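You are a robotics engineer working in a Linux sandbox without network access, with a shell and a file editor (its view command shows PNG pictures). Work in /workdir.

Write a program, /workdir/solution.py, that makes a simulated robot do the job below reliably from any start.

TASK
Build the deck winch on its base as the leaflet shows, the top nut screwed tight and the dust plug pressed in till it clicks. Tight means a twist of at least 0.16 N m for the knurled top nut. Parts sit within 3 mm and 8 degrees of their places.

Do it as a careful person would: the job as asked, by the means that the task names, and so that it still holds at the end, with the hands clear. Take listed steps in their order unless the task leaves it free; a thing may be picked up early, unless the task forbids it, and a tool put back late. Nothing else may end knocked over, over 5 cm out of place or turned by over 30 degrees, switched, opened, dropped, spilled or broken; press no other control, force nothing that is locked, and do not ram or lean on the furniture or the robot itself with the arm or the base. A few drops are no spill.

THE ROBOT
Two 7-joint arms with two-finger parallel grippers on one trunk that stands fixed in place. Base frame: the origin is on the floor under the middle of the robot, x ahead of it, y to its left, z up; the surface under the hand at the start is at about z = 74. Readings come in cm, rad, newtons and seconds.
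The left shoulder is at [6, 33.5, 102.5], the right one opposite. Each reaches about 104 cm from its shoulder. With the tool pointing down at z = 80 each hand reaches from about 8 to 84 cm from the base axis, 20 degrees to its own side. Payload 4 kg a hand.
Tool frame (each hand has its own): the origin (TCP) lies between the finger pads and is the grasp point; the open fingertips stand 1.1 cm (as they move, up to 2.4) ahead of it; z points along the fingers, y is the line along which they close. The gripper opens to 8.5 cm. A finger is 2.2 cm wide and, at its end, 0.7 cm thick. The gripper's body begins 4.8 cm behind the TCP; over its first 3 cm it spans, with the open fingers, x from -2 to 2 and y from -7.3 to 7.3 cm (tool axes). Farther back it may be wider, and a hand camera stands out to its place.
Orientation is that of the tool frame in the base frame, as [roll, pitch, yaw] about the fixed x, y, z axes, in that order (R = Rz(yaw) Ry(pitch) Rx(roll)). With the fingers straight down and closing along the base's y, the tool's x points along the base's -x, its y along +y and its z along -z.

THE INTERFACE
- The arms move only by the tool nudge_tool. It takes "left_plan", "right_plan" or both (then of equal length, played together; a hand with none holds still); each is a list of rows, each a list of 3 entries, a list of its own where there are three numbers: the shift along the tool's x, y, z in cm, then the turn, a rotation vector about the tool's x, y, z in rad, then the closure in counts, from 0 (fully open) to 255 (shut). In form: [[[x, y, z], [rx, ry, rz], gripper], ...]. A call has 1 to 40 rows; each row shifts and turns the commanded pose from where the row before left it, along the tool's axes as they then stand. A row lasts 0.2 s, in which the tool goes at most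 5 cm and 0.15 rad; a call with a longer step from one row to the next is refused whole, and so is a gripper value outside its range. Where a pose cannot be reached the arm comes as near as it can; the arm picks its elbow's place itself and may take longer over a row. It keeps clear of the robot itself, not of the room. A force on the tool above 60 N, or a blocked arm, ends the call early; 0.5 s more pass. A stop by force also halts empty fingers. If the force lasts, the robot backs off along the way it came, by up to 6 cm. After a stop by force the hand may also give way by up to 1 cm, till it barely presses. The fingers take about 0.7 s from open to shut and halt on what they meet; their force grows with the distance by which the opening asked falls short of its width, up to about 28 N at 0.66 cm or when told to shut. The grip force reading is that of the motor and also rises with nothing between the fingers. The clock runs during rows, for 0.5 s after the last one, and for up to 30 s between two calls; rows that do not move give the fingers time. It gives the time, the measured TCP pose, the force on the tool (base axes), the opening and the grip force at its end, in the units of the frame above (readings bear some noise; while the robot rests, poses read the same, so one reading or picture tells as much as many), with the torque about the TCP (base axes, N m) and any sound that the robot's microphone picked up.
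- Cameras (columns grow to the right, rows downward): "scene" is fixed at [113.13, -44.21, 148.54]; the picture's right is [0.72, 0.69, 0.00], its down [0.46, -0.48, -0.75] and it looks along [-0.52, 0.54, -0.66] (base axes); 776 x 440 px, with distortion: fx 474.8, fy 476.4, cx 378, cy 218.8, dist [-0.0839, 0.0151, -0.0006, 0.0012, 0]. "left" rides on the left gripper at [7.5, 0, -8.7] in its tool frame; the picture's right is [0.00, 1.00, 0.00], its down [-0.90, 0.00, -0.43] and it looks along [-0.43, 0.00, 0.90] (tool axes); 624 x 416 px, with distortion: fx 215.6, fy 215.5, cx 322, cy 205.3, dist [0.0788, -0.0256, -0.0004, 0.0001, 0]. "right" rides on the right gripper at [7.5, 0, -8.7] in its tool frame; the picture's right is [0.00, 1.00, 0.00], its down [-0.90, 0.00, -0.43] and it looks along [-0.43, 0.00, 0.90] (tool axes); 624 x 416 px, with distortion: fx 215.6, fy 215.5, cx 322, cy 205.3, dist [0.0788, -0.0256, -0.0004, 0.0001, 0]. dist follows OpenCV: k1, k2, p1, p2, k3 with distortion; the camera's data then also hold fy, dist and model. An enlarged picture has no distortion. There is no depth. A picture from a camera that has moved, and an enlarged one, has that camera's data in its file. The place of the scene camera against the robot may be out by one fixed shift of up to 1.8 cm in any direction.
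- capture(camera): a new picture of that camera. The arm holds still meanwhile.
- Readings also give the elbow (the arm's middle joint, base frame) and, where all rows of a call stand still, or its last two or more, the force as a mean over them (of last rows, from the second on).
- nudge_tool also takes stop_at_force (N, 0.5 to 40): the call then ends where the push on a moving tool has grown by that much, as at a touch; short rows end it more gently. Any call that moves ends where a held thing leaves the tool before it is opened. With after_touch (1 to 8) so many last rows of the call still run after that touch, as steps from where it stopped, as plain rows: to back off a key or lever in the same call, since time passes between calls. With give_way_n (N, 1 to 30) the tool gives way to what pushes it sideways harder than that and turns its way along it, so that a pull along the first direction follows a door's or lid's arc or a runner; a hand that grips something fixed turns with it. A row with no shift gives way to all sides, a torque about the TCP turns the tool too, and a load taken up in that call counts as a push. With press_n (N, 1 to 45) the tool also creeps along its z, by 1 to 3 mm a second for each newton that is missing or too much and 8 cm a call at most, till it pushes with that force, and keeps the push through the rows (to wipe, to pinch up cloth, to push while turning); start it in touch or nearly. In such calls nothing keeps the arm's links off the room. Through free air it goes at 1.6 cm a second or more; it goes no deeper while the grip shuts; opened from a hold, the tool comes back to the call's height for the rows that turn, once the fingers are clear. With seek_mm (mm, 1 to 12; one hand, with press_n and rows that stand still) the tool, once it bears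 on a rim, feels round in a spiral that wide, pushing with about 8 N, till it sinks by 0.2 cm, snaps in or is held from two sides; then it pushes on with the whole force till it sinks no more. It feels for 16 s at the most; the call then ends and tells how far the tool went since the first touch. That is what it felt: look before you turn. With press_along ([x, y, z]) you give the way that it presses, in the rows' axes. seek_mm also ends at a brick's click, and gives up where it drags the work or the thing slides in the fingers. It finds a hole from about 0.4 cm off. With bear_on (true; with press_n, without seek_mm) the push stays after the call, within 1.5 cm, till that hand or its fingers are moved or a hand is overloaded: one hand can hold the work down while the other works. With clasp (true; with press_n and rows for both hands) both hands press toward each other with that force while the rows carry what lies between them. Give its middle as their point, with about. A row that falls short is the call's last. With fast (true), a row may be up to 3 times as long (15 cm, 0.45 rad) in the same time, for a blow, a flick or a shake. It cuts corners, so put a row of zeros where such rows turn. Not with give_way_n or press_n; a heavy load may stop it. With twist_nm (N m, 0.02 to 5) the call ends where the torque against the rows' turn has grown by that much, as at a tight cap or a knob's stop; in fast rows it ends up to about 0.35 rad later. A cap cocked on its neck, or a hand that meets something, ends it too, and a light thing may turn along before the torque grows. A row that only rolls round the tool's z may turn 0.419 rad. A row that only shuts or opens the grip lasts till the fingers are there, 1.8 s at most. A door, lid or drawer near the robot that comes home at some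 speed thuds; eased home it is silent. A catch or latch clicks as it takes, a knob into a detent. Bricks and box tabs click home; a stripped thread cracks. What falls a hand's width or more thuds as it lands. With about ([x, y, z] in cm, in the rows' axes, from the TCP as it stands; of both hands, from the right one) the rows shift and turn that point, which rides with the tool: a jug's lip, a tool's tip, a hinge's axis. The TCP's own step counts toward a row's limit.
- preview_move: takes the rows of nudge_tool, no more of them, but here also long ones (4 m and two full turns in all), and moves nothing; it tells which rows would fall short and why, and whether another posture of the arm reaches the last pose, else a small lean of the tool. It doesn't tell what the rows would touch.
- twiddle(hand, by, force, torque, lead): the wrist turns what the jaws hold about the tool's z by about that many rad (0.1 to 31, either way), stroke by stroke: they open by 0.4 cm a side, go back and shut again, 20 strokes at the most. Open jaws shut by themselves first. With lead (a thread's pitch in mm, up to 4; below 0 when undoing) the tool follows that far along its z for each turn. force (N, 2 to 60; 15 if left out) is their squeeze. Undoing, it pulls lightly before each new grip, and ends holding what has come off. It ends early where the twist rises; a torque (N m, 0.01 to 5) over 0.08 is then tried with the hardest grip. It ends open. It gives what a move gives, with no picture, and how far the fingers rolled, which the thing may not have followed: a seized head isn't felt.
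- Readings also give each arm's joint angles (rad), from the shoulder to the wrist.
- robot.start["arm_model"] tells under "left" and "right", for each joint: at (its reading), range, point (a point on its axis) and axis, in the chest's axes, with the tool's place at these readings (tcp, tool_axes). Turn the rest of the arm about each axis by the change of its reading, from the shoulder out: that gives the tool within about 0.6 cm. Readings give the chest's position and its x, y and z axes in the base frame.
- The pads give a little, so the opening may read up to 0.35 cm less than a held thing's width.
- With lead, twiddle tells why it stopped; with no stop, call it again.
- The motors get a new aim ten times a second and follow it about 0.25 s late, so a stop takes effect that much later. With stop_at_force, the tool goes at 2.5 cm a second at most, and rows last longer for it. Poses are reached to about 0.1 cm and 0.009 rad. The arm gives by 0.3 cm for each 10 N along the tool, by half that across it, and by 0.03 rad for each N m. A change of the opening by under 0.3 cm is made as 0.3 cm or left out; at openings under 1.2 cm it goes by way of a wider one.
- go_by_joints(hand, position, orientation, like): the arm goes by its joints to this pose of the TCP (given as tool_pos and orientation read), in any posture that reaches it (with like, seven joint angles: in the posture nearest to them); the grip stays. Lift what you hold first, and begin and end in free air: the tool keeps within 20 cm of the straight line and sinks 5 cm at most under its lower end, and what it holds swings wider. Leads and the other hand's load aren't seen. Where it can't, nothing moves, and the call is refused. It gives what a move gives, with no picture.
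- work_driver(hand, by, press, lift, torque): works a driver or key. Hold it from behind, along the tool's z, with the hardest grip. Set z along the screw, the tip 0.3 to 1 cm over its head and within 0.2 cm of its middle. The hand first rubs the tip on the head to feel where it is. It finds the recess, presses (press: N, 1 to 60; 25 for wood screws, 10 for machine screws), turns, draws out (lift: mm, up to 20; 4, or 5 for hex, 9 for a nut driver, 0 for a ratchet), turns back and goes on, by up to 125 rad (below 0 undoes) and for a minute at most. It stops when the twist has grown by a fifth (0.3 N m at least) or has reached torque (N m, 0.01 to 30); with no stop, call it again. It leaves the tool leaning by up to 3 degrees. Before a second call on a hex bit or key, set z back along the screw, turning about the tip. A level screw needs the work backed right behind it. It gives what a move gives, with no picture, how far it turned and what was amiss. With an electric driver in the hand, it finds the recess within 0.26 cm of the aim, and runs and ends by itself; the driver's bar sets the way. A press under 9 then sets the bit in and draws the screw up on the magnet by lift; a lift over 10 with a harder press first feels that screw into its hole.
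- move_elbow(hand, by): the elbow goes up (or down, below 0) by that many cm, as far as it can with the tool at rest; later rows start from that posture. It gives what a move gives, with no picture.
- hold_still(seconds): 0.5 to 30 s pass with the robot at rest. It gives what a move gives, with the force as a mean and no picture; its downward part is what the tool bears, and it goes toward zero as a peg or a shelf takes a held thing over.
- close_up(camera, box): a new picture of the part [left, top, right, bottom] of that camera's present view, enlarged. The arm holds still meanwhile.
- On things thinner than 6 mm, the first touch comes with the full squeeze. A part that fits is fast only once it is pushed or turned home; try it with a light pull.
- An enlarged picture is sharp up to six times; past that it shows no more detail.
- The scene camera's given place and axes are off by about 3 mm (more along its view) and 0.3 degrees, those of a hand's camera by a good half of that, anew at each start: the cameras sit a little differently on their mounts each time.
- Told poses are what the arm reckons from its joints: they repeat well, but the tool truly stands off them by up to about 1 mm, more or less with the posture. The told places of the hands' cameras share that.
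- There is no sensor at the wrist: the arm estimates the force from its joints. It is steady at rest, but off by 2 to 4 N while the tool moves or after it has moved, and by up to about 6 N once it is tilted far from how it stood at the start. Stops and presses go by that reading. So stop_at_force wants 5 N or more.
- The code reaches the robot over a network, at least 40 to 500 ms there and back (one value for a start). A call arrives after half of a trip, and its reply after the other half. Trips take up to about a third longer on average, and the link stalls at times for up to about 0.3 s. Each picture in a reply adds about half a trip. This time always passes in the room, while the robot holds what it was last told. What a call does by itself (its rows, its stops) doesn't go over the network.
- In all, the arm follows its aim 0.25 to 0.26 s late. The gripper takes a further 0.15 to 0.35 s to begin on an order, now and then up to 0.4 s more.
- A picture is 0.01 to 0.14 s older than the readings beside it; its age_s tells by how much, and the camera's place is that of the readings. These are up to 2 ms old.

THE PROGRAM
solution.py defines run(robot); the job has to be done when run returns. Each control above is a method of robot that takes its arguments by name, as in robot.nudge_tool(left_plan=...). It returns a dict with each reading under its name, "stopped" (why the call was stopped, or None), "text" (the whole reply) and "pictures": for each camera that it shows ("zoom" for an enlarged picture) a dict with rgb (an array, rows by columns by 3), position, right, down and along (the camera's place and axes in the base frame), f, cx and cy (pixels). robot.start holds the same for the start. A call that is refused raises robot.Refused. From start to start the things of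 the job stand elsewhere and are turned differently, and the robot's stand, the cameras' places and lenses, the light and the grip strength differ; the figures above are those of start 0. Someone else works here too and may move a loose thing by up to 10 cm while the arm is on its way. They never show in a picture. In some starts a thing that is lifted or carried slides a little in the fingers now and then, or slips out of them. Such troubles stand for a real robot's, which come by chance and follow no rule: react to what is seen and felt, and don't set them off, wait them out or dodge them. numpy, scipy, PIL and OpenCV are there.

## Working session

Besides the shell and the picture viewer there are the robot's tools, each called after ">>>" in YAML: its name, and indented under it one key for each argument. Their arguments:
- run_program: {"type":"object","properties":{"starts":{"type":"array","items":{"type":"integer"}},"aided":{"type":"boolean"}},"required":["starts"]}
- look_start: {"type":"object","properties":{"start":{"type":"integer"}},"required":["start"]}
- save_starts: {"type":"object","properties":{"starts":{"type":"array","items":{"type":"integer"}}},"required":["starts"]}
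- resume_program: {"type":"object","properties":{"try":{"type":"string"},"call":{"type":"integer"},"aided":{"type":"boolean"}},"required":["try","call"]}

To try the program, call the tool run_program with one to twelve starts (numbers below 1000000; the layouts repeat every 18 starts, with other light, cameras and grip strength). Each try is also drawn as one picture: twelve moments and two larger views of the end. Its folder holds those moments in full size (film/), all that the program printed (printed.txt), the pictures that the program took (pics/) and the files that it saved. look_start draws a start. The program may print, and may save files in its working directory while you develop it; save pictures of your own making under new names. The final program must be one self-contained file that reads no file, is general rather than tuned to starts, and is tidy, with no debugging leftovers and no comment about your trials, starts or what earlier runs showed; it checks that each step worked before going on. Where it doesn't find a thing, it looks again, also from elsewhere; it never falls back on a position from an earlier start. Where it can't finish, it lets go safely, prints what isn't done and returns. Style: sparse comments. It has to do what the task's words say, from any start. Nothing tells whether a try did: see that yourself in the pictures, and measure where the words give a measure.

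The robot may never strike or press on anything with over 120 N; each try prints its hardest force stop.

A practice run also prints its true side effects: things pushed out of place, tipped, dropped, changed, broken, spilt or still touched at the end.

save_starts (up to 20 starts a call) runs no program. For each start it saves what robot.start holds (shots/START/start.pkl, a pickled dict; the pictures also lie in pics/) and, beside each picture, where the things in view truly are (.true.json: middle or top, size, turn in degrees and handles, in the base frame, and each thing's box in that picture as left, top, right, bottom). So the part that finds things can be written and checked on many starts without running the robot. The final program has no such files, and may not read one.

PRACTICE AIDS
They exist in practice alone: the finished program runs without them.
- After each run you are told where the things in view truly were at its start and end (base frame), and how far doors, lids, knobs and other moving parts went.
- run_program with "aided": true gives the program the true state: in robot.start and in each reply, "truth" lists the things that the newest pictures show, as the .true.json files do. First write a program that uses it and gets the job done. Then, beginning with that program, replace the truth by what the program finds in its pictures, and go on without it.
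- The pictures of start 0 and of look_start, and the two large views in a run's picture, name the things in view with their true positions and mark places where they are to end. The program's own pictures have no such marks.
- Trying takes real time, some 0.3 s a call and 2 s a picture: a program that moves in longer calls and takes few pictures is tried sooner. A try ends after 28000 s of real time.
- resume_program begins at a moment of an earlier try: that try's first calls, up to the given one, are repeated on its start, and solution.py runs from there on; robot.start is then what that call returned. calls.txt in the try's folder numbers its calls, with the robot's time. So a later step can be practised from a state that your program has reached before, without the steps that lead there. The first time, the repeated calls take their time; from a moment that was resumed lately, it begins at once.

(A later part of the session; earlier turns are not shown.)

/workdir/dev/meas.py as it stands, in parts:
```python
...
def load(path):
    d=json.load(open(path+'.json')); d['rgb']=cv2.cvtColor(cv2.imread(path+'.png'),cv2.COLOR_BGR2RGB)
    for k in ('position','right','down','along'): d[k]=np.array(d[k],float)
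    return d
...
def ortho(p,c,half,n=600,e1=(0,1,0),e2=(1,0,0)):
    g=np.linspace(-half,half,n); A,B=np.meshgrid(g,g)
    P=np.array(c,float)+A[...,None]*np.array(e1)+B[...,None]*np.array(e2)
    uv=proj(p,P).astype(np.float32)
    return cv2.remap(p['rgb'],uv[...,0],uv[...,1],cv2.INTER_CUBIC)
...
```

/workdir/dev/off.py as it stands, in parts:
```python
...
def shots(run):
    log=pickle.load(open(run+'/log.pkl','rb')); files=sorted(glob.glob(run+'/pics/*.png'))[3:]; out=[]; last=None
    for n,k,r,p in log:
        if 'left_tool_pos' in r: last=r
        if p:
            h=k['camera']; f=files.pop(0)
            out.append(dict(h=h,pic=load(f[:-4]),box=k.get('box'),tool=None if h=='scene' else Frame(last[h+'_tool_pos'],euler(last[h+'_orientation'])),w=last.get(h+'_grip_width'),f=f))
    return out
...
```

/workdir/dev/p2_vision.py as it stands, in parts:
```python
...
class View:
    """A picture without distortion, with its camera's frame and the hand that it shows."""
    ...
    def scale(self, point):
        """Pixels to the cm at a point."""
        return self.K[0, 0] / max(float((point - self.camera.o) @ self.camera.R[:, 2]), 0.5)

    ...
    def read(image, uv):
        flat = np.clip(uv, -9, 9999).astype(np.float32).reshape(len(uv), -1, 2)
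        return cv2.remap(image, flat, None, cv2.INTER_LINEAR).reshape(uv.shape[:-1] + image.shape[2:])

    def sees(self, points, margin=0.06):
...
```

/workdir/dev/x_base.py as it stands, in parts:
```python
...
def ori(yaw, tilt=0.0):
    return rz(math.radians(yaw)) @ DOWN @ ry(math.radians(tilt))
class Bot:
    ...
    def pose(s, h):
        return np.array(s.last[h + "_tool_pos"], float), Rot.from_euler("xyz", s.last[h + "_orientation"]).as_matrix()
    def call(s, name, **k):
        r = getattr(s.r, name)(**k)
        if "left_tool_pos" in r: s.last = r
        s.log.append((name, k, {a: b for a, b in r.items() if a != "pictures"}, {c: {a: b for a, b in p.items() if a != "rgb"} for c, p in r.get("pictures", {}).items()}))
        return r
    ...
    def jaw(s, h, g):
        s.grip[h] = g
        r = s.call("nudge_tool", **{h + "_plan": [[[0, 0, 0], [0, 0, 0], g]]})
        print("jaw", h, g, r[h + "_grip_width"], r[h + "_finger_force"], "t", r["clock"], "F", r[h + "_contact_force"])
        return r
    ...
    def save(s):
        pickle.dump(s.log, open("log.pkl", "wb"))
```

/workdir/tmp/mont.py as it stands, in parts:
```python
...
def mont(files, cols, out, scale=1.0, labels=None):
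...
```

View /workdir/start0/pics/000_scene.png

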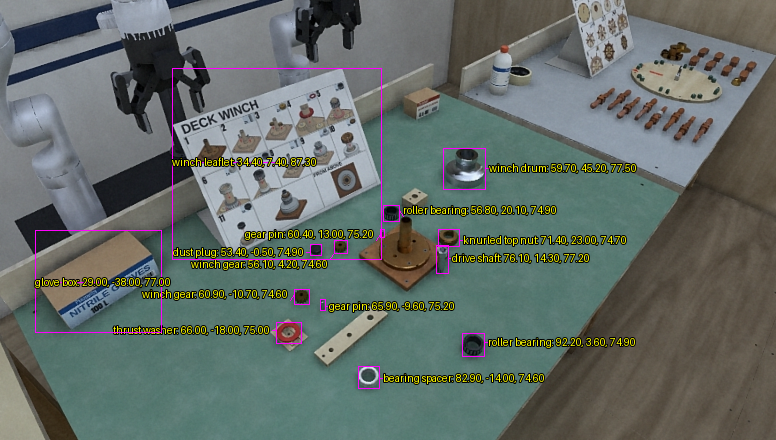

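```bash
cd /workdir && cat shots/0/pics/000_scene.true.json | head -c 5000; echo; ls runs/007_start0 runs/007_start0/pics; cat dev/meas.py tmp/ik.py tmp/t1.py tmp/mont.py
```

```text
{"time_s": 0.0, "things": [{"name": "gear pin", "centre": [60.4, 13.0, 75.2], "size": [0.8, 0.8, 2.5], "yaw": 134.0, "tilt": 0, "foot_top_z": [74.0, 76.5], "box": [380, 229, 384, 237]}, {"name": "winch gear", "centre": [56.1, 4.2, 74.6], "size": [2.8, 2.8, 1.2], "yaw": 3.0, "tilt": 0, "foot_top_z": [74.0, 75.2], "box": [334, 240, 347, 253]}, {"name": "roller bearing", "centre": [92.2, 3.6, 74.9], "size": [3.6, 3.6, 1.8], "yaw": 159.0, "tilt": 0, "foot_top_z": [74.0, 75.8], "box": [462, 333, 484, 356]}, {"name": "gear pin", "centre": [65.9, -9.6, 75.2], "size": [0.8, 0.8, 2.5], "yaw": -78.0, "tilt": 0, "foot_top_z": [74.0, 76.5], "box": [320, 299, 325, 310]}, {"name": "winch gear", "centre": [60.9, -10.7, 74.6], "size": [2.8, 2.8, 1.2], "yaw": 66.0, "tilt": 0, "foot_top_z": [74.0, 75.2], "box": [294, 289, 309, 304]}, {"name": "roller bearing", "centre": [56.8, 20.1, 74.9], "size": [3.6, 3.6, 1.8], "yaw": -126.0, "tilt": 0, "foot_top_z": [74.0, 75.8], "box": [383, 205, 399, 221]}, {"name": "thrust washer", "centre": [66.0, -18.0, 75.0], "size": [4.4, 4.4, 0.4], "yaw": 90.0, "tilt": 0, "foot_top_z": [74.8, 75.2], "box": [276, 322, 301, 343]}, {"name": "bearing spacer", "centre": [82.9, -14.0, 74.6], "size": [3.5, 3.5, 1.2], "yaw": 80.0, "tilt": 0, "foot_top_z": [74.0, 75.2], "box": [358, 366, 379, 388]}, {"name": "winch drum", "centre": [59.7, 45.2, 77.5], "size": [10.6, 10.6, 7.0], "yaw": -123.0, "tilt": 0, "foot_top_z": [74.0, 80.9], "box": [443, 148, 485, 189]}, {"name": "drive shaft", "centre": [76.1, 14.3, 77.2], "size": [2.2, 2.2, 6.4], "yaw": 97.0, "tilt": 0, "foot_top_z": [74.0, 80.4],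 "box": [436, 245, 448, 273]}, {"name": "knurled top nut", "centre": [71.4, 23.0, 74.7], "size": [4.5, 4.5, 1.4], "yaw": 117.0, "tilt": 0, "foot_top_z": [74.0, 75.4], "box": [438, 229, 459, 246]}, {"name": "dust plug", "centre": [53.4, -0.5, 74.9], "size": [2.5, 2.5, 1.8], "yaw": -100.0, "tilt": 0, "foot_top_z": [74.0, 75.8], "box": [310, 244, 321, 255]}, {"name": "winch leaflet", "centre": [34.4, 7.4, 87.3], "size": [42.0, 19.3, 26.5], "yaw": 83.0, "tilt": 0, "foot_top_z": [74.0, 100.5], "box": [172, 68, 381, 259]}, {"name": "glove box", "centre": [29.0, -38.0, 77.0], "size": [20.0, 11.0, 6.0], "yaw": 93.0, "tilt": 0, "foot_top_z": [74.0, 80.0], "box": [35, 230, 161, 332]}]}
runs/007_start0:
calls.txt
film
film.png
log.pkl
pics
printed.txt
solution.py

runs/007_start0/pics:
000_left.json
000_left.png
000_right.json
000_right.png
000_scene.json
000_scene.png
008_left.json
008_left.png
009_zoom.json
009_zoom.png
013_left.json
013_left.png
014_zoom.json
014_zoom.png
019_left.json
019_left.png
020_zoom.json
020_zoom.png
021_zoom.json
021_zoom.png
024_zoom.json
024_zoom.png
029_left.json
029_left.png
030_zoom.json
030_zoom.png
036_right.json
036_right.png
037_zoom.json
037_zoom.png
041_right.json
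041_right.png
042_zoom.json
042_zoom.png
047_right.json
047_right.png
048_zoom.json
048_zoom.png
049_zoom.json
049_zoom.png
052_zoom.json
052_zoom.png
057_right.json
057_right.png
058_zoom.json
058_zoom.png
import json, cv2, numpy as np, sys
from scipy.optimize import least_squares
from scipy.ndimage import map_coordinates
sys.path.insert(0,'/workdir/tmp')
from mont import mont
np.set_printoptions(precision=3, suppress=True, linewidth=160)
def load(path):
    d=json.load(open(path+'.json')); d['rgb']=cv2.cvtColor(cv2.imread(path+'.png'),cv2.COLOR_BGR2RGB)
    for k in ('position','right','down','along'): d[k]=np.array(d[k],float)
    return d
def proj(p,P,off=0):
    d=np.asarray(P,float)-p['position']-off; z=d@p['along']; u=d@p['right']/z; v=d@p['down']/z
    if p.get('dist') is not None:
        k=p['dist']; r2=u*u+v*v; g=1+k[0]*r2+k[1]*r2*r2
        u,v=u*g+2*k[2]*u*v+k[3]*(r2+2*u*u), v*g+k[2]*(r2+2*v*v)+2*k[3]*u*v
    return np.stack([p['cx']+p['f']*u,p['cy']+p.get('fy',p['f'])*v],-1)
def ortho(p,c,half,n=600,e1=(0,1,0),e2=(1,0,0)):
    g=np.linspace(-half,half,n); A,B=np.meshgrid(g,g)
    P=np.array(c,float)+A[...,None]*np.array(e1)+B[...,None]*np.array(e2)
    uv=proj(p,P).astype(np.float32)
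    return cv2.remap(p['rgb'],uv[...,0],uv[...,1],cv2.INTER_CUBIC)
def spots(p,pts,rad):
    out=[]
    g=p['rgb'].astype(float).mean(2)
    for P in pts:
        uv=proj(p,P); r=rad*p['f']/((np.array(P)-p['position'])@p['along'])
        H,W=g.shape
        if not(r*2<uv[0]<W-2*r and 2*r<uv[1]<H-2*r): out.append(None); continue
        s=cv2.GaussianBlur(g,(0,0),r*0.55)-cv2.GaussianBlur(g,(0,0),r*1.3)
        x0,y0=max(int(uv[0]-3*r),0),max(int(uv[1]-3*r),0); w=s[y0:y0+int(6*r),x0:x0+int(6*r)]
        j,i=np.unravel_index(w.argmin(),w.shape); m=np.clip(w.min()*0.6-w,0,None); Y,X=np.mgrid[:w.shape[0],:w.shape[1]]
        m*=((Y-j)**2+(X-i)**2<(1.5*r)**2)
        out.append(np.array([x0+(m*X).sum()/m.sum(),y0+(m*Y).sum()/m.sum()]))
    return out
def circ(c,r,a): return np.array(c,float)+r*np.stack([np.cos(a),np.sin(a),0*a],-1)
def draw(p,circles,col=(0,255,255),off=0):
    im=cv2.cvtColor(p['rgb'],cv2.COLOR_RGB2BGR).copy()
    for c,r in circles:
        for q in proj(p,circ(c,r,np.linspace(0,2*np.pi,60,endpoint=False)),off):
            if abs(q).max()<5000: cv2.circle(im,(int(round(q[0])),int(round(q[1]))),0,col,-1)
    return im
def section(p,xy,z0,z1,half,s=60,off=0):
    v=np.array(xy,float)-(p['position']+off)[:2]; v/=np.linalg.norm(v); e=np.array([v[1],-v[0],0])
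    A,Z=np.meshgrid(np.arange(-half*s,half*s+1)/s,z1-np.arange((z1-z0)*s+1)/s)
    P=np.array([xy[0],xy[1],0])+A[...,None]*e+Z[...,None]*np.array([0,0,1.])
    uv=proj(p,P,off).astype(np.float32)
    im=cv2.cvtColor(cv2.remap(p['rgb'],uv[...,0],uv[...,1],cv2.INTER_CUBIC),cv2.COLOR_RGB2BGR)
    for z in np.arange(np.ceil(z0*2)/2,z1+.01,.5):
        y=int(round((z1-z)*s))
        for a in np.arange(-int(half*2)/2,half+.01,.5): cv2.circle(im,(int(round((a+half)*s)),y),1,(255,0,255) if z%1==0 and a%1==0 else (255,255,0),-1)
        if z%1==0: cv2.putText(im,f'{z:.0f}',(0,y),0,0.4,(0,255,255),1)
    return im
import pickle, numpy as np
from scipy.spatial.transform import Rotation as Rot
np.set_printoptions(precision=3, suppress=True, linewidth=160)
st=pickle.load(open('/workdir/shots/0/start.pkl','rb'))
def fk(h,q):
    m=st['arm_model'][h]; R=np.eye(3); t=np.array(st['chest position'],float); pts=[]; ax=[]
    for i in range(7):
        a=np.array(m['axis'][i]); a/=np.linalg.norm(a); p=np.array(m['point'][i])
        pts.append(R@p+t); ax.append(R@a)
        Q=Rot.from_rotvec(a*(q[i]-m['at'][i])).as_matrix()
        t=t+R@(p-Q@p); R=R@Q
    return R@np.array(m['tcp'])+t, R@np.array(m['tool_axes']).T, np.array(pts), np.array(ax)
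def step(h,q,p,R,W):
    for _ in range(4):
        P,Q,pts,ax=fk(h,q)
        J=np.r_[np.cross(ax,P-pts).T/100,ax.T]; e=np.r_[(p-P)/100,Rot.from_matrix(R@Q.T).as_rotvec()]
        q=q+W*(J.T@np.linalg.solve((J*W)@J.T+1e-6*np.eye(6),e))
    return q
for run in ('003','005','006'):
    log=pickle.load(open(f'/workdir/runs/{run}_start0/log.pkl','rb'))
    prev=st
    for n,k,r,p in log:
        if n!='nudge_tool': continue
        for h in ('left','right'):
            rows=k.get(h+'_plan')
            if not rows or len(rows)<3: continue
            q=np.array(prev[h+'_joint angles']); P,Q,_,_=fk(h,q)
            for d,rv,g in rows:
                for _ in range(2):
                    P=P+Q@np.array(d)/2*(1 if _==0 else 0)*2; Q=Q@Rot.from_rotvec(np.array(rv)*(1 if _==0 else 0)).as_matrix()
                    q=step(h,q,P,Q,np.ones(7))
            qq=np.array(r[h+'_joint angles']); F=fk(h,qq)
            print(run,h,len(rows),qq,'dq',q-qq,'fk',F[0]-r[h+'_tool_pos'])
        prev=r
exec(open('/workdir/dev/off.py').read())
ims=[]
for s in range(3):
    for sh in shots(f'/workdir/runs/007_start{s}'):
        if sh['box'] and sh['box'][1]>150:
            m=nominal(sh['h']); v=View(sh['pic'],m,None); t=time.time()
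            fr,sup=fit([v],pad_edges(sh['w']),Frame(ZERO),shifts(*m.R.T),0.5)
            print(s,sh['h'],sh['w'],'cam offset (cam axes)',-m.R.T@fr.o,round(sup,2),round(v.grain,3),round(time.time()-t,2))
            if s==0 and sh['h']=='left': ims.append(overlay(v,pad_edges(sh['w']),fr,gamma=.6,k=1.4))
mont(ims,2,'/workdir/tmp/a.png')
import cv2, numpy as np, sys
def mont(files, cols, out, scale=1.0, labels=None):
    ims=[cv2.imread(f) if isinstance(f,str) else f for f in files]
    ims=[cv2.resize(i,None,fx=scale,fy=scale,interpolation=cv2.INTER_AREA if scale<1 else cv2.INTER_CUBIC) for i in ims]
    h=max(i.shape[0] for i in ims); w=max(i.shape[1] for i in ims)
    rows=(len(ims)+cols-1)//cols
    M=np.zeros((rows*h,cols*w,3),np.uint8)
    for k,i in enumerate(ims):
        r,c=divmod(k,cols); M[r*h:r*h+i.shape[0],c*w:c*w+i.shape[1]]=i
        if labels: cv2.putText(M,str(labels[k]),(c*w+4,r*h+16),cv2.FONT_HERSHEY_SIMPLEX,0.5,(0,255,255),1)
    cv2.imwrite(out,M)
if __name__=="__main__":
    mont(sys.argv[4:],int(sys.argv[2]),sys.argv[1],float(sys.argv[3]),[f.split('/')[-1] for f in sys.argv[4:]])
```

```bash
cd /workdir && cat > dev/x_phys.py <<'EOF'
def tip_ahead(width): return math.sqrt(5.75 ** 2 - (3.7 - (8.53 - width) / 2) ** 2) - 3.3
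def counts(w): return int(np.clip(round((8.53 - w) / 0.0336), 0, 255))
STILL=lambda g,n:[[[0,0,0],[0,0,0],g]]*n
def brief(h,r): return f"p {np.array(r[h+'_tool_pos'])} F {np.array(r[h+'_contact_force'])} T {np.array(r[h+'_torque'])} w {r[h+'_grip_width']} ff {r[h+'_finger_force']} t {r['clock']} {r['stopped']} " + str({k:v for k,v in r.items() if not k.startswith(('left_','right_','chest','clock','text','pictures','stopped','truth'))})
def settle(b,h,p,R,**k):
    rows=b.rows(h,p,R,step=k.pop('step',4.0))+STILL(b.grip[h],3)
    for i in range(0,len(rows),40):
        r=b.call('nudge_tool',**{h+'_plan':rows[i:i+40]},**k)
        if r['stopped']: break
    return r
def tcp(R,xyz,hz,d,w): return np.array(xyz,float)+[0,0,hz]-R[:,2]*(tip_ahead(w)-d)
def pick(b,h,xyz,yaw,tilt,hz,d,w,extra=1.6,look=True):
    R=ori(yaw,tilt); p=tcp(R,xyz,hz,d,w); b.grip[h]=counts(min(w+extra,8.5))
    q,_=b.pose(h)
    settle(b,h,[p[0],p[1],max(q[2],96)],R)
    settle(b,h,p+[0,0,4],R)
    r=settle(b,h,p,R,step=1,stop_at_force=10); print(' down',brief(h,r),'err',b.pose(h)[0]-p)
    b.jaw(h,255)
    r=settle(b,h,p+[0,0,3],R,step=1); print(' up',brief(h,r))
    if look: b.call('close_up',camera=h,box=[222,170,422,303])
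    settle(b,h,[p[0],p[1],97],R)
    return (h,tilt,hz,d,w)
def hover(b,hold,xyz,yaw,up=0.6):
    h,tilt,hz,d,w=hold; R=ori(yaw,tilt); p=tcp(R,xyz,hz,d,w)
    settle(b,h,[p[0],p[1],max(97,p[2]+up+2)],R)
    settle(b,h,p+[0,0,up+1],R,step=3)
    r=settle(b,h,p+[0,0,up],R); print(' hover',brief(h,r),'err',b.pose(h)[0]-p)
    b.call('close_up',camera=h,box=[222,170,422,303])
    return p,R
def sink(b,h,p,R,depth,force=8,step=0.3):
    r=settle(b,h,p-[0,0,depth],R,step=step,stop_at_force=force); print(' sink',brief(h,r),'rel',b.pose(h)[0]-p)
    return r
def release(b,hold,extra=1.0,up=97):
    h,tilt,hz,d,w=hold; b.jaw(h,counts(w+extra)); p,R=b.pose(h)
    r=settle(b,h,p+[0,0,2],R,step=1); print(' off',brief(h,r))
    b.call('close_up',camera=h,box=[222,170,422,303])
    settle(b,h,[p[0],p[1],up],R)
def truth(b,name):
    print('   truth',[(t['name'],t['centre'],t['tilt'],t['yaw']) for t in b.call('capture',camera='scene').get('truth',[]) if name in t['name']])
def park(b,h):
    s=1 if h=='left' else -1
    p,R=b.pose(h); settle(b,h,[p[0],p[1],max(p[2],100)],R); settle(b,h,[52,37*s,106],ori(90*s))
EOF
cat dev/x_base.py dev/x_phys.py - > solution.py <<'EOF'
def run(robot):
    b=Bot(robot); park(b,'left'); park(b,'right')
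    # right hand, near hole: camera outside (-y)
    H=pick(b,'right',[65.9,-9.6,74],-180,-12,1.95,0.5,0.8)
    p,R=hover(b,H,[68,8.9,76.8],-270)
    sink(b,'right',p,R,1.5); release(b,H); truth(b,'pin')
    H=pick(b,'right',[60.9,-10.7,74],-270,-12,0.8,0.45,2.8)
    p,R=hover(b,H,[68,8.9,76.8],-270,up=2.0)
    sink(b,'right',p,R,0.3); release(b,H); truth(b,'gear')
    park(b,'right')
    b.save()
EOF
```

```text
(no output)
```

>>> run_program:
  starts: [0]
  aided: true

```text
start 0: the program ran to its end; ended at 75 s after 40 calls; force stops 0; side effects: none; picture: runs/009_start0/film.png
truly, at the start (base frame, cm): gear pin middle [60.4, 13.0, 75.2], turned 134.0 degrees; winch gear middle [56.1, 4.2, 74.6], turned 3.0 degrees; roller bearing middle [92.2, 3.6, 74.9], turned 159.0 degrees; gear pin middle [65.9, -9.6, 75.2], turned -78.0 degrees; winch gear middle [60.9, -10.7, 74.6], turned 66.0 degrees; roller bearing middle [56.8, 20.1, 74.9], turned -126.0 degrees; thrust washer middle [66.0, -18.0, 75.0], turned 90.0 degrees; bearing spacer middle [82.9, -14.0, 74.6], turned 80.0 degrees; winch drum middle [59.7, 45.2, 77.5], turned -123.0 degrees; drive shaft middle [76.1, 14.3, 77.2], turned 97.0 degrees; knurled top nut middle [71.4, 23.0, 74.7], turned 117.0 degrees; dust plug middle [53.4, -0.5, 74.9], turned -100.0 degrees; winch leaflet middle [34.4, 7.4, 87.3], turned 83.0 degrees; glove box middle [29.0, -38.0, 77.0], turned 93.0 degrees
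truly, at the end (base frame, cm): gear pin middle [60.4, 13.0, 75.2], turned 134.0 degrees; winch gear middle [56.1, 4.2, 74.6], turned 3.0 degrees; roller bearing middle [92.2, 3.6, 74.9], turned 159.0 degrees; gear pin middle [68.0, 8.9, 77.0], turned -168.0 degrees; winch gear middle [68.0, 8.9, 77.3], turned 66.0 degrees; roller bearing middle [56.8, 20.1, 74.9], turned -126.0 degrees; thrust washer middle [66.0, -18.0, 75.0], turned 90.0 degrees; bearing spacer middle [82.9, -14.0, 74.6], turned 80.0 degrees; winch drum middle [59.7, 45.2, 77.5], turned -123.0 degrees; drive shaft middle [76.1, 14.3, 77.2], turned 97.0 degrees; knurled top nut middle [71.4, 23.0, 74.7], turned 117.0 degrees; dust plug middle [53.4, -0.5, 74.9], turned -100.0 degrees; glove box middle [29.0, -38.0, 77.0], turned 93.0 degrees; winch leaflet middle [34.4, 7.4, 87.3], turned 83.0 degrees
 down p [66.32 -9.56 77.92] F [0.3 0.5 1.7] T [-0.19  0.12  0.09] w 2.45 ff 0.1 t 18.4 None {"right joints allow a turn about the tool's z of": [2.793, -3.491]} err [0.015 0.04  0.065]
jaw right 255 0.79 27.9 t 19.8 F [0.3, 0.5, 2.0]
 up p [66.24 -9.66 80.81] F [1.5 1.5 1.1] T [-0.15  0.27 -0.16] w 0.79 ff 27.4 t 21.6 None {"right joints allow a turn about the tool's z of": [2.793, -3.491]}
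 hover p [68.05  8.46 81.22] F [-0.1  2.1  0.6] T [-0.35 -0.01  0.  ] w 0.79 ff 27.9 t 32.3 None {"right joints allow a turn about the tool's z of": [1.047, -5.061]} err [ 0.05  -0.035  0.565]
 sink p [68.04  8.47 79.7 ] F [-0.2  0.   6.4] T [-0.17  0.27  0.1 ] w 0.79 ff 28.0 t 35.0 None {"right joints allow a turn about the tool's z of": [1.222, -5.061]} rel [ 0.04  -0.025 -0.955]
jaw right 200 1.87 0.0 t 36.6 F [1.0, 1.2, -0.2]
 off p [68.02  8.47 81.18] F [ 1.3  0.3 -1. ] T [ 0.02  0.31 -0.09] w 1.87 ff 0.0 t 38.1 None {"right joints allow a turn about the tool's z of": [1.222, -5.061]}
   truth [('gear pin', [60.4, 13.0, 75.2], 0, 134.0), ('gear pin', [68.0, 8.9, 77.0], 0, -168.0)]
 down p [ 60.95 -11.1   76.83] F [1.1 0.2 1.5] T [0.01 0.25 0.22] w 4.39 ff 0.0 t 48.3 None {"right joints allow a turn about the tool's z of": [1.92, -5.585]} err [0.05  0.003 0.133]
jaw right 255 2.77 27.9 t 50.2 F [1.6, 1.5, 2.1]
 up p [ 60.86 -11.15  79.62] F [ 0.9 -0.5  0.8] T [ 0.12  0.2  -0.14] w 2.77 ff 27.0 t 51.9 None {"right joints allow a turn about the tool's z of": [1.92, -5.585]}
 hover p [67.99  8.51 81.52] F [-0.4  2.6  1.3] T [-0.44 -0.04  0.03] w 2.77 ff 28.1 t 60.4 None {"right joints allow a turn about the tool's z of": [1.047, -5.061]} err [-0.01   0.013  2.023]
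 sink p [68.01  8.53 79.48] F [0.5 0.1 4.6] T [-0.1   0.02  0.17] w 2.77 ff 28.0 t 63.3 None {"right joints allow a turn about the tool's z of": [1.222, -5.061]} rel [ 0.01   0.033 -0.017]
jaw right 141 3.82 0.3 t 64.4 F [-0.1, -0.5, 1.8]
 off p [67.98  8.52 81.23] F [2.  0.5 0.5] T [-0.01  0.4  -0.14] w 3.74 ff 0.1 t 66.0 None {"right joints allow a turn about the tool's z of": [1.222, -5.061]}
   truth [('gear pin', [60.4, 13.0, 75.2], 0, 134.0), ('winch gear', [56.1, 4.2, 74.6], 0, 3.0), ('gear pin', [68.0, 8.9, 77.0], 0, -168.0), ('winch gear', [68.0, 8.9, 77.3], 0, 66.0)]
```

```bash
cd /workdir && ls runs/009_start0/pics && python3 tmp/mont.py tmp/a.png 3 0.8 runs/009_start0/pics/*zoom.png; cat runs/009_start0/calls.txt | cut -c1-150 | tail -8
```

```text
000_left.json
000_left.png
000_right.json
000_right.png
000_scene.json
000_scene.png
014_zoom.json
014_zoom.png
020_zoom.json
020_zoom.png
026_zoom.json
026_zoom.png
028_scene.json
028_scene.png
035_zoom.json
035_zoom.png
042_zoom.json
042_zoom.png
047_zoom.json
047_zoom.png
049_scene.json
049_scene.png
33 63.3 s nudge_tool
34 64.4 s nudge_tool
35 66.0 s nudge_tool
36 66.1 s close_up
37 68.3 s nudge_tool
38 68.4 s capture
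39 70.1 s nudge_tool
40 74.7 s nudge_tool
```

View /workdir/tmp/a.png

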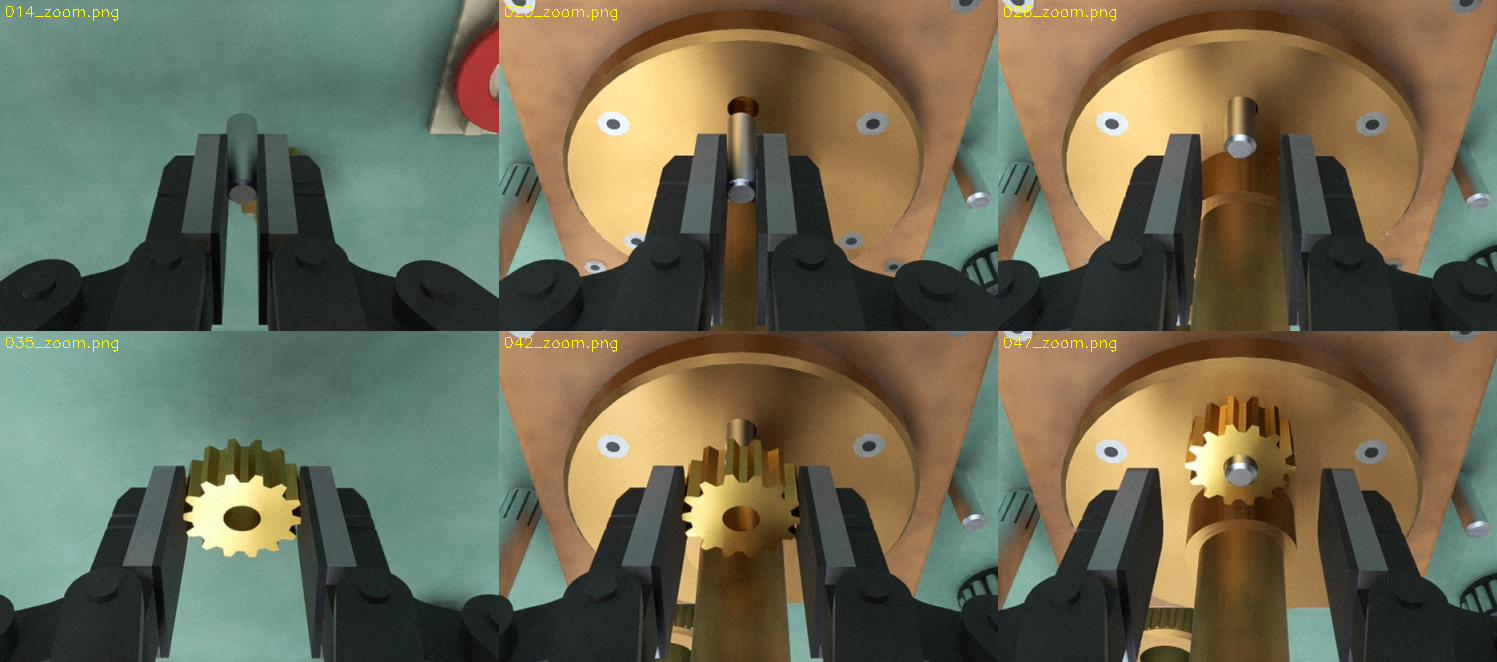

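```bash
cd /workdir && cat > tmp/t2.py <<'EOF'
exec(open('/workdir/dev/off.py').read())
from meas import ortho
ims=[]
for s in range(3):
    T=json.load(open(f'/workdir/shots/{s}/pics/000_scene.true.json'))['things']
    w=[t for t in T if 'washer' in t['name']][0]; print(w)
    c=[]
    for sh in shots(f'/workdir/runs/007_start{s}'):
        v=View(sh['pic'],None,sh['tool']); P=np.array([w['centre']])
        if v.sees(P)[0]: c.append((v.scale(P[0]),sh))
    c.sort(key=lambda a:-a[0])
    for _,sh in c[:3]: ims.append(cv2.cvtColor(ortho(sh['pic'],[*w['centre'][:2],74.4],5,330),cv2.COLOR_RGB2BGR))
mont(ims,3,'tmp/a.png')
EOF
python3 tmp/t2.py
```

```text
{'name': 'thrust washer', 'centre': [66.0, -18.0, 75.0], 'size': [4.4, 4.4, 0.4], 'yaw': 90.0, 'tilt': 0, 'foot_top_z': [74.8, 75.2], 'box': [276, 322, 301, 343]}
{'name': 'thrust washer', 'centre': [59.0, 23.0, 75.0], 'size': [4.4, 4.4, 0.4], 'yaw': -90.0, 'tilt': 0, 'foot_top_z': [74.8, 75.2], 'box': [360, 156, 377, 166]}
{'name': 'thrust washer', 'centre': [65.9, -18.0, 75.0], 'size': [4.4, 4.4, 0.4], 'yaw': 86.0, 'tilt': 0, 'foot_top_z': [74.8, 75.2], 'box': [304, 174, 320, 187]}
```

View /workdir/tmp/a.png

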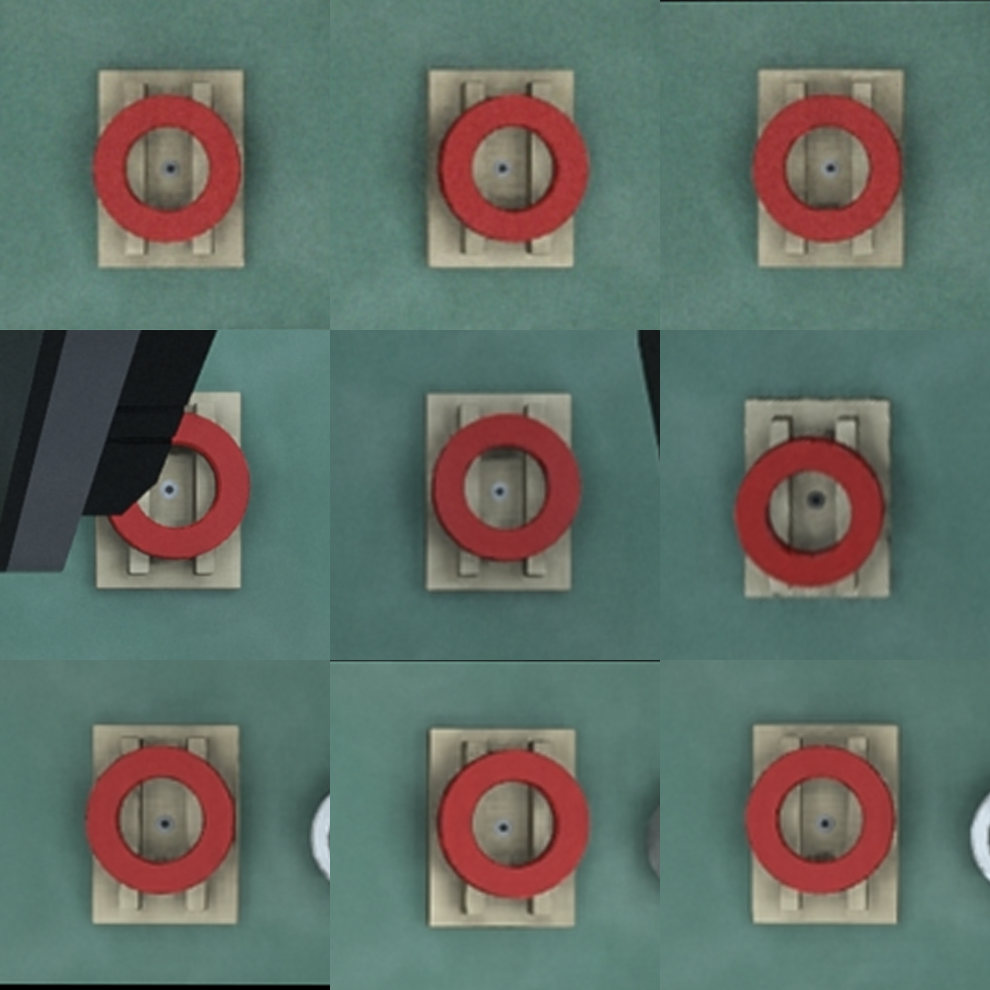

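```bash
cd /workdir
cat dev/x_base.py dev/x_phys.py - > solution.py <<'EOF'
def run(robot):
    b=Bot(robot)
    H=pick(b,'left',[60.4,13.0,74],0,-12,2.35,0.45,0.8)
    p,R=hover(b,H,[68,15.1,76.8],270)
    sink(b,'left',p,R,1.5); release(b,H); truth(b,'pin')
    H=pick(b,'left',[56.1,4.2,74],180,-12,0.8,0.45,2.8)
    p,R=hover(b,H,[68,15.1,76.8],270,up=2.0)
    sink(b,'left',p,R,0.3); release(b,H); truth(b,'gear')
    park(b,'left')
    H=pick(b,'right',[66,-18,74.8],0,0,0.2,0.45,4.4)
    p,R=hover(b,H,[68,12,78.3],-90,up=7.2)
    sink(b,'right',p,R,0.3,step=.5); release(b,H); truth(b,'washer')
    park(b,'right')
    H=pick(b,'left',[56.8,20.1,74],180,0,0.9,0.6,3.6)
    p,R=hover(b,H,[68,12,78.7],90,up=6.8)
    sink(b,'left',p,R,0.3,step=.5); release(b,H); truth(b,'roller')
    park(b,'left')
    H=pick(b,'right',[82.9,-14,74],-180,20,0.8,0.45,3.5)
    p,R=hover(b,H,[68,12,80.5],-150,up=5)
    sink(b,'right',p,R,0.3,step=.5); release(b,H); truth(b,'spacer')
    park(b,'right')
    b.save()
EOF
```

```text
(no output)
```

>>> resume_program:
  try: "009_start0"
  call: 40
  aided: true

```text
start 0: the program ran to its end; ended at 200 s after 97 calls; force stops 0; side effects: none; picture: runs/010_start0/film.png
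truly, at the start (base frame, cm): gear pin middle [60.4, 13.0, 75.2], turned 134.0 degrees; winch gear middle [56.1, 4.2, 74.6], turned 3.0 degrees; roller bearing middle [92.2, 3.6, 74.9], turned 159.0 degrees; gear pin middle [65.9, -9.6, 75.2], turned -78.0 degrees; winch gear middle [60.9, -10.7, 74.6], turned 66.0 degrees; roller bearing middle [56.8, 20.1, 74.9], turned -126.0 degrees; thrust washer middle [66.0, -18.0, 75.0], turned 90.0 degrees; bearing spacer middle [82.9, -14.0, 74.6], turned 80.0 degrees; winch drum middle [59.7, 45.2, 77.5], turned -123.0 degrees; drive shaft middle [76.1, 14.3, 77.2], turned 97.0 degrees; knurled top nut middle [71.4, 23.0, 74.7], turned 117.0 degrees; dust plug middle [53.4, -0.5, 74.9], turned -100.0 degrees; winch leaflet middle [34.4, 7.4, 87.3], turned 83.0 degrees; glove box middle [29.0, -38.0, 77.0], turned 93.0 degrees
truly, at the end (base frame, cm): gear pin middle [63.2, 16.9, 75.9], turned 11.0 degrees; winch gear middle [56.1, 4.2, 74.6], turned 3.0 degrees; roller bearing middle [92.2, 3.6, 74.9], turned 159.0 degrees; gear pin middle [68.0, 8.9, 77.0], turned -168.0 degrees; winch gear middle [68.0, 8.9, 77.3], turned 66.0 degrees; roller bearing middle [68.0, 12.0, 79.2], turned 136.0 degrees; thrust washer middle [67.5, -1.8, 74.2], turned -102.0 degrees; bearing spacer middle [82.9, -14.0, 74.6], turned 80.0 degrees; winch drum middle [59.7, 45.2, 77.5], turned -123.0 degrees; drive shaft middle [76.1, 14.3, 77.2], turned 97.0 degrees; knurled top nut middle [71.4, 23.0, 74.7], turned 117.0 degrees; dust plug middle [53.4, -0.5, 74.9], turned -100.0 degrees; winch leaflet middle [34.4, 7.4, 87.3], turned 83.0 degrees
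1.4] T [-0.1  -0.13  0.03] w 3.53 ff 27.8 t 169.8 None {"left joints allow a turn about the tool's z of": [2.269, -4.189]} err [-0.05   0.     6.894]
 sink p [67.99 12.   80.94] F [-1.1  0.7  0.8] T [-0.07 -0.21 -0.05] w 3.53 ff 27.4 t 174.1 None {"left joints allow a turn about the tool's z of": [2.269, -4.538]} rel [-0.01   0.    -0.376]
jaw left 117 4.61 0.1 t 175.3 F [-1.0, 0.5, 1.2]
 off p [67.99 12.   82.97] F [-1.1 -0.6 -0.8] T [ 0.16 -0.1   0.02] w 4.61 ff 0.1 t 176.9 None {"left joints allow a turn about the tool's z of": [2.269, -4.363]}
   truth [('roller bearing', [92.2, 3.6, 74.9], 0, 159.0), ('roller bearing', [68.0, 12.0, 79.2], 0, 136.0)]
 down p [ 64.04 -15.79  99.07] F [0.4 0.6 0. ] T [ 0.02  0.   -0.01] w 5.08 ff 0.1 t 186.3 None {'right hand out of reach, approached as far as the arm can': 'row 1 (row 1: joint 6, 7 at its end (1 is at the shoulder); short by 0.9 cm and 0.087 rad)', "right joints allow a turn about the tool's z of": [0.0, -6.109]} err [-18.218  -1.79   22.507]
jaw right 255 0.0 20.4 t 188.1 F [0.5, 0.4, 0.0]
 up p [ 63.98 -15.86  98.98] F [1.  1.  0.2] T [ 0.1  -0.04  0.03] w 0.0 ff 20.6 t 188.9 None {'right hand out of reach, approached as far as the arm can': 'row 1 (row 1: joint 6, 7 at its end (1 is at the shoulder); short by 1.0 cm and 0.105 rad)', "right joints allow a turn about the tool's z of": [0.0, -6.109]}
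 hover p [ 63.98 -15.87  98.99] F [1.1 1.1 0.1] T [ 0.09 -0.01  0.04] w 0.0 ff 20.4 t 192.1 None {'right hand out of reach, approached as far as the arm can': 'row 1 (row 1: joint 6, 7 at its end (1 is at the shoulder); short by 1.6 cm and 0.122 rad)', "right joints allow a turn about the tool's z of": [0.0, -6.109]} err [ -3.464 -27.549  15.927]
 sink p [ 63.47 -15.96  98.55] F [0.4 1.6 0.3] T [-0.1   0.13 -0.08] w 0.0 ff 20.3 t 194.2 None {'right hand out of reach, approached as far as the arm can': 'row 2 (row 2: joint 6, 7 at its end (1 is at the shoulder); short by 0.4 cm and 0.035 rad)', "right joints allow a turn about the tool's z of": [0.0, -6.109]} rel [ -3.974 -27.639  15.487]
jaw right 120 4.54 0.0 t 195.5 F [0.7, 1.7, 0.4]
 off p [ 63.41 -16.02  99.49] F [-0.3  1.7  1. ] T [-0.21 -0.12 -0.22] w 4.54 ff 0.1 t 196.5 None {'right hand out of reach, approached as far as the arm can': 'row 2 (row 2: joint 6, 7 at its end (1 is at the shoulder); short by 1.1 cm and 0.0 rad)', "right joints allow a turn about the tool's z of": [0.0, -6.109]}
   truth [('bearing spacer', [82.9, -14.0, 74.6], 0, 80.0)]
```

```bash
cd /workdir && cut -c1-260 runs/010_start0/printed.txt | sed 's/{"[a-z]* joints allow.*}//' | head -40; python3 tmp/mont.py tmp/a.png 4 0.6 runs/010_start0/pics/*zoom.png
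```

```text
 down p [60.01 13.   78.22] F [-0.1  0.5  0.4] T [-0.13  0.   -0.08] w 2.41 ff 0.1 t 83.6 None  err [ 0.025  0.    -0.084]
jaw left 255 0.79 27.9 t 84.8 F [0.1, 0.5, 0.6]
 up p [59.93 13.01 81.4 ] F [-0.6  1.4 -1.6] T [-0.29 -0.05 -0.23] w 0.79 ff 27.6 t 86.7 None 
 hover p [64.63 14.67 96.75] F [0.3 1.  0.6] T [-0.24  0.06 -0.03] w 0.79 ff 27.7 t 93.4 None {'left hand out of reach, approached as far as the arm can': 'row 1 (row 1: joint 7 at its end (1 is at the shoulder); short by 2.4 cm and 0.105 rad)', "left joints a
 sink p [64.12 15.86 92.48] F [-1.9  1.2  1. ] T [-0.14 -0.12  0.04] w 0.79 ff 27.7 t 99.5 None {'left hand out of reach, approached as far as the arm can': 'row 12 (row 12: joint 7 at its end (1 is at the shoulder); short by 0.3 cm and 0.017 rad)', "left join
jaw left 200 1.84 0.0 t 100.6 F [-1.9, 1.0, 1.5]
 off p [64.05 16.02 93.52] F [-1.4  0.6  0.2] T [-0.24 -0.18  0.04] w 1.84 ff 0.0 t 101.6 None {'left hand out of reach, approached as far as the arm can': 'row 2 (row 2: joint 7 at its end (1 is at the shoulder); short by 1.0 cm and 0.0 rad)', "left joints al
   truth [('gear pin', [63.2, 16.9, 75.9], 90, 11.0), ('gear pin', [68.0, 8.9, 77.0], 0, -168.0)]
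 down p [64.03 16.13 94.05] F [-0.6  0.  -0.1] T [ 0.01 -0.05  0.02] w 4.43 ff 0.0 t 105.5 None {'left hand out of reach, approached as far as the arm can': 'row 1 (row 1: joint 7 at its end (1 is at the shoulder); short by 0.9 cm and 0.105 rad)', "left joints
jaw left 255 0.0 22.1 t 106.8 F [-1.2, -1.4, -0.9]
 up p [64.05 16.13 94.04] F [-0.8 -1.5 -1.1] T [ 0.13 -0.08  0.07] w 0.0 ff 22.6 t 107.6 None {'left hand out of reach, approached as far as the arm can': 'row 1 (row 1: joint 7 at its end (1 is at the shoulder); short by 1.0 cm and 0.105 rad)', "left joints a
 hover p [64.05 16.12 94.03] F [-1.1 -1.6 -0.9] T [ 0.16 -0.11  0.09] w 0.0 ff 22.2 t 110.9 None {'left hand out of reach, approached as far as the arm can': 'row 1 (row 1: joint 7 at its end (1 is at the shoulder); short by 2.6 cm and 0.122 rad)', "left joint
 sink p [63.9  16.66 92.26] F [-1.4  1.3 -1. ] T [-0.28 -0.09  0.  ] w 0.0 ff 22.7 t 114.1 None {'left hand out of reach, approached as far as the arm can': 'row 3 (row 3: joint 7 at its end (1 is at the shoulder); short by 0.3 cm and 0.017 rad)', "left joints
jaw left 141 3.82 0.0 t 115.5 F [-1.4, 1.4, -0.9]
 off p [63.86 16.84 94.15] F [-0.3  0.4  0.5] T [-0.19  0.   -0.04] w 3.82 ff 0.0 t 117.3 None 
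   truth [('gear pin', [63.2, 16.9, 75.9], 90, 11.0), ('winch gear', [56.1, 4.2, 74.6], 0, 3.0), ('gear pin', [68.0, 8.9, 77.0], 0, -168.0), ('winch gear', [68.0, 8.9, 77.3], 0, 66.0)]
 down p [ 65.99 -17.94  76.8 ] F [ 0.5 -0.2 -0.3] T [0.05 0.12 0.09] w 5.98 ff 0.1 t 131.8 None  err [-0.01   0.06   0.037]
jaw right 255 4.39 27.8 t 133.7 F [-0.2, -0.4, -1.0]
 up p [ 65.97 -18.03  79.75] F [0.8 0.2 2. ] T [ 0.02  0.16 -0.13] w 4.39 ff 27.9 t 135.5 None 
 hover p [ 65.95 -14.76  96.76] F [-0.6  2.1  1.5] T [-0.18 -0.12 -0.05] w 4.39 ff 27.7 t 140.9 None {'right hand out of reach, approached as far as the arm can': 'row 1 (row 1: joint 6, 7 at its end (1 is at the shoulder); short by 2.4 cm and 0.14 rad)', "rig
 sink p [ 65.16 -14.26  96.22] F [0.5 1.8 1.2] T [-0.21  0.04 -0.05] w 4.39 ff 28.0 t 143.0 None {'right hand out of reach, approached as far as the arm can': 'row 3 (row 3: joint 6, 7 at its end (1 is at the shoulder); short by 0.5 cm and 0.035 rad)', "right 
jaw right 93 5.4 0.0 t 143.9 F [0.6, 1.7, 1.2]
 off p [ 64.93 -14.38  98.11] F [-1.   1.7  0.6] T [-0.25 -0.09 -0.15] w 5.4 ff 0.0 t 145.7 None 
   truth [('thrust washer', [67.5, -1.8, 74.2], 180, -102.0)]
 down p [56.81 20.13 76.59] F [-1.7  0.3 -1. ] T [-0.06 -0.28 -0.01] w 5.18 ff 0.0 t 157.4 None  err [ 0.01   0.03  -0.026]
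jaw left 255 3.56 27.7 t 158.6 F [-1.9, 0.2, -0.7]
 up p [56.81 20.08 79.6 ] F [-0.8 -0.6 -1.2] T [ 0.08 -0.08 -0.1 ] w 3.56 ff 28.3 t 160.5 None 
 hover p [67.95 12.   88.21] F [-2.2  0.6 -1.4] T [-0.1  -0.13  0.03] w 3.53 ff 27.8 t 169.8 None  err [-0.05   0.     6.894]
 sink p [67.99 12.   80.94] F [-1.1  0.7  0.8] T [-0.07 -0.21 -0.05] w 3.53 ff 27.4 t 174.1 None  rel [-0.01   0.    -0.376]
jaw left 117 4.61 0.1 t 175.3 F [-1.0, 0.5, 1.2]
 off p [67.99 12.   82.97] F [-1.1 -0.6 -0.8] T [ 0.16 -0.1   0.02] w 4.61 ff 0.1 t 176.9 None 
   truth [('roller bearing', [92.2, 3.6, 74.9], 0, 159.0), ('roller bearing', [68.0, 12.0, 79.2], 0, 136.0)]
 down p [ 64.04 -15.79  99.07] F [0.4 0.6 0. ] T [ 0.02  0.   -0.01] w 5.08 ff 0.1 t 186.3 None {'right hand out of reach, approached as far as the arm can': 'row 1 (row 1: joint 6, 7 at its end (1 is at the shoulder); short by 0.9 cm and 0.087 rad)', "right j
jaw right 255 0.0 20.4 t 188.1 F [0.5, 0.4, 0.0]
 up p [ 63.98 -15.86  98.98] F [1.  1.  0.2] T [ 0.1  -0.04  0.03] w 0.0 ff 20.6 t 188.9 None {'right hand out of reach, approached as far as the arm can': 'row 1 (row 1: joint 6, 7 at its end (1 is at the shoulder); short by 1.0 cm and 0.105 rad)', "right joi
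 hover p [ 63.98 -15.87  98.99] F [1.1 1.1 0.1] T [ 0.09 -0.01  0.04] w 0.0 ff 20.4 t 192.1 None {'right hand out of reach, approached as far as the arm can': 'row 1 (row 1: joint 6, 7 at its end (1 is at the shoulder); short by 1.6 cm and 0.122 rad)', "right 
 sink p [ 63.47 -15.96  98.55] F [0.4 1.6 0.3] T [-0.1   0.13 -0.08] w 0.0 ff 20.3 t 194.2 None {'right hand out of reach, approached as far as the arm can': 'row 2 (row 2: joint 6, 7 at its end (1 is at the shoulder); short by 0.4 cm and 0.035 rad)', "right j
jaw right 120 4.54 0.0 t 195.5 F [0.7, 1.7, 0.4]
 off p [ 63.41 -16.02  99.49] F [-0.3  1.7  1. ] T [-0.21 -0.12 -0.22] w 4.54 ff 0.1 t 196.5 None {'right hand out of reach, approached as far as the arm can': 'row 2 (row 2: joint 6, 7 at its end (1 is at the shoulder); short by 1.1 cm and 0.0 rad)', "right j
   truth [('bearing spacer', [82.9, -14.0, 74.6], 0, 80.0)]
```

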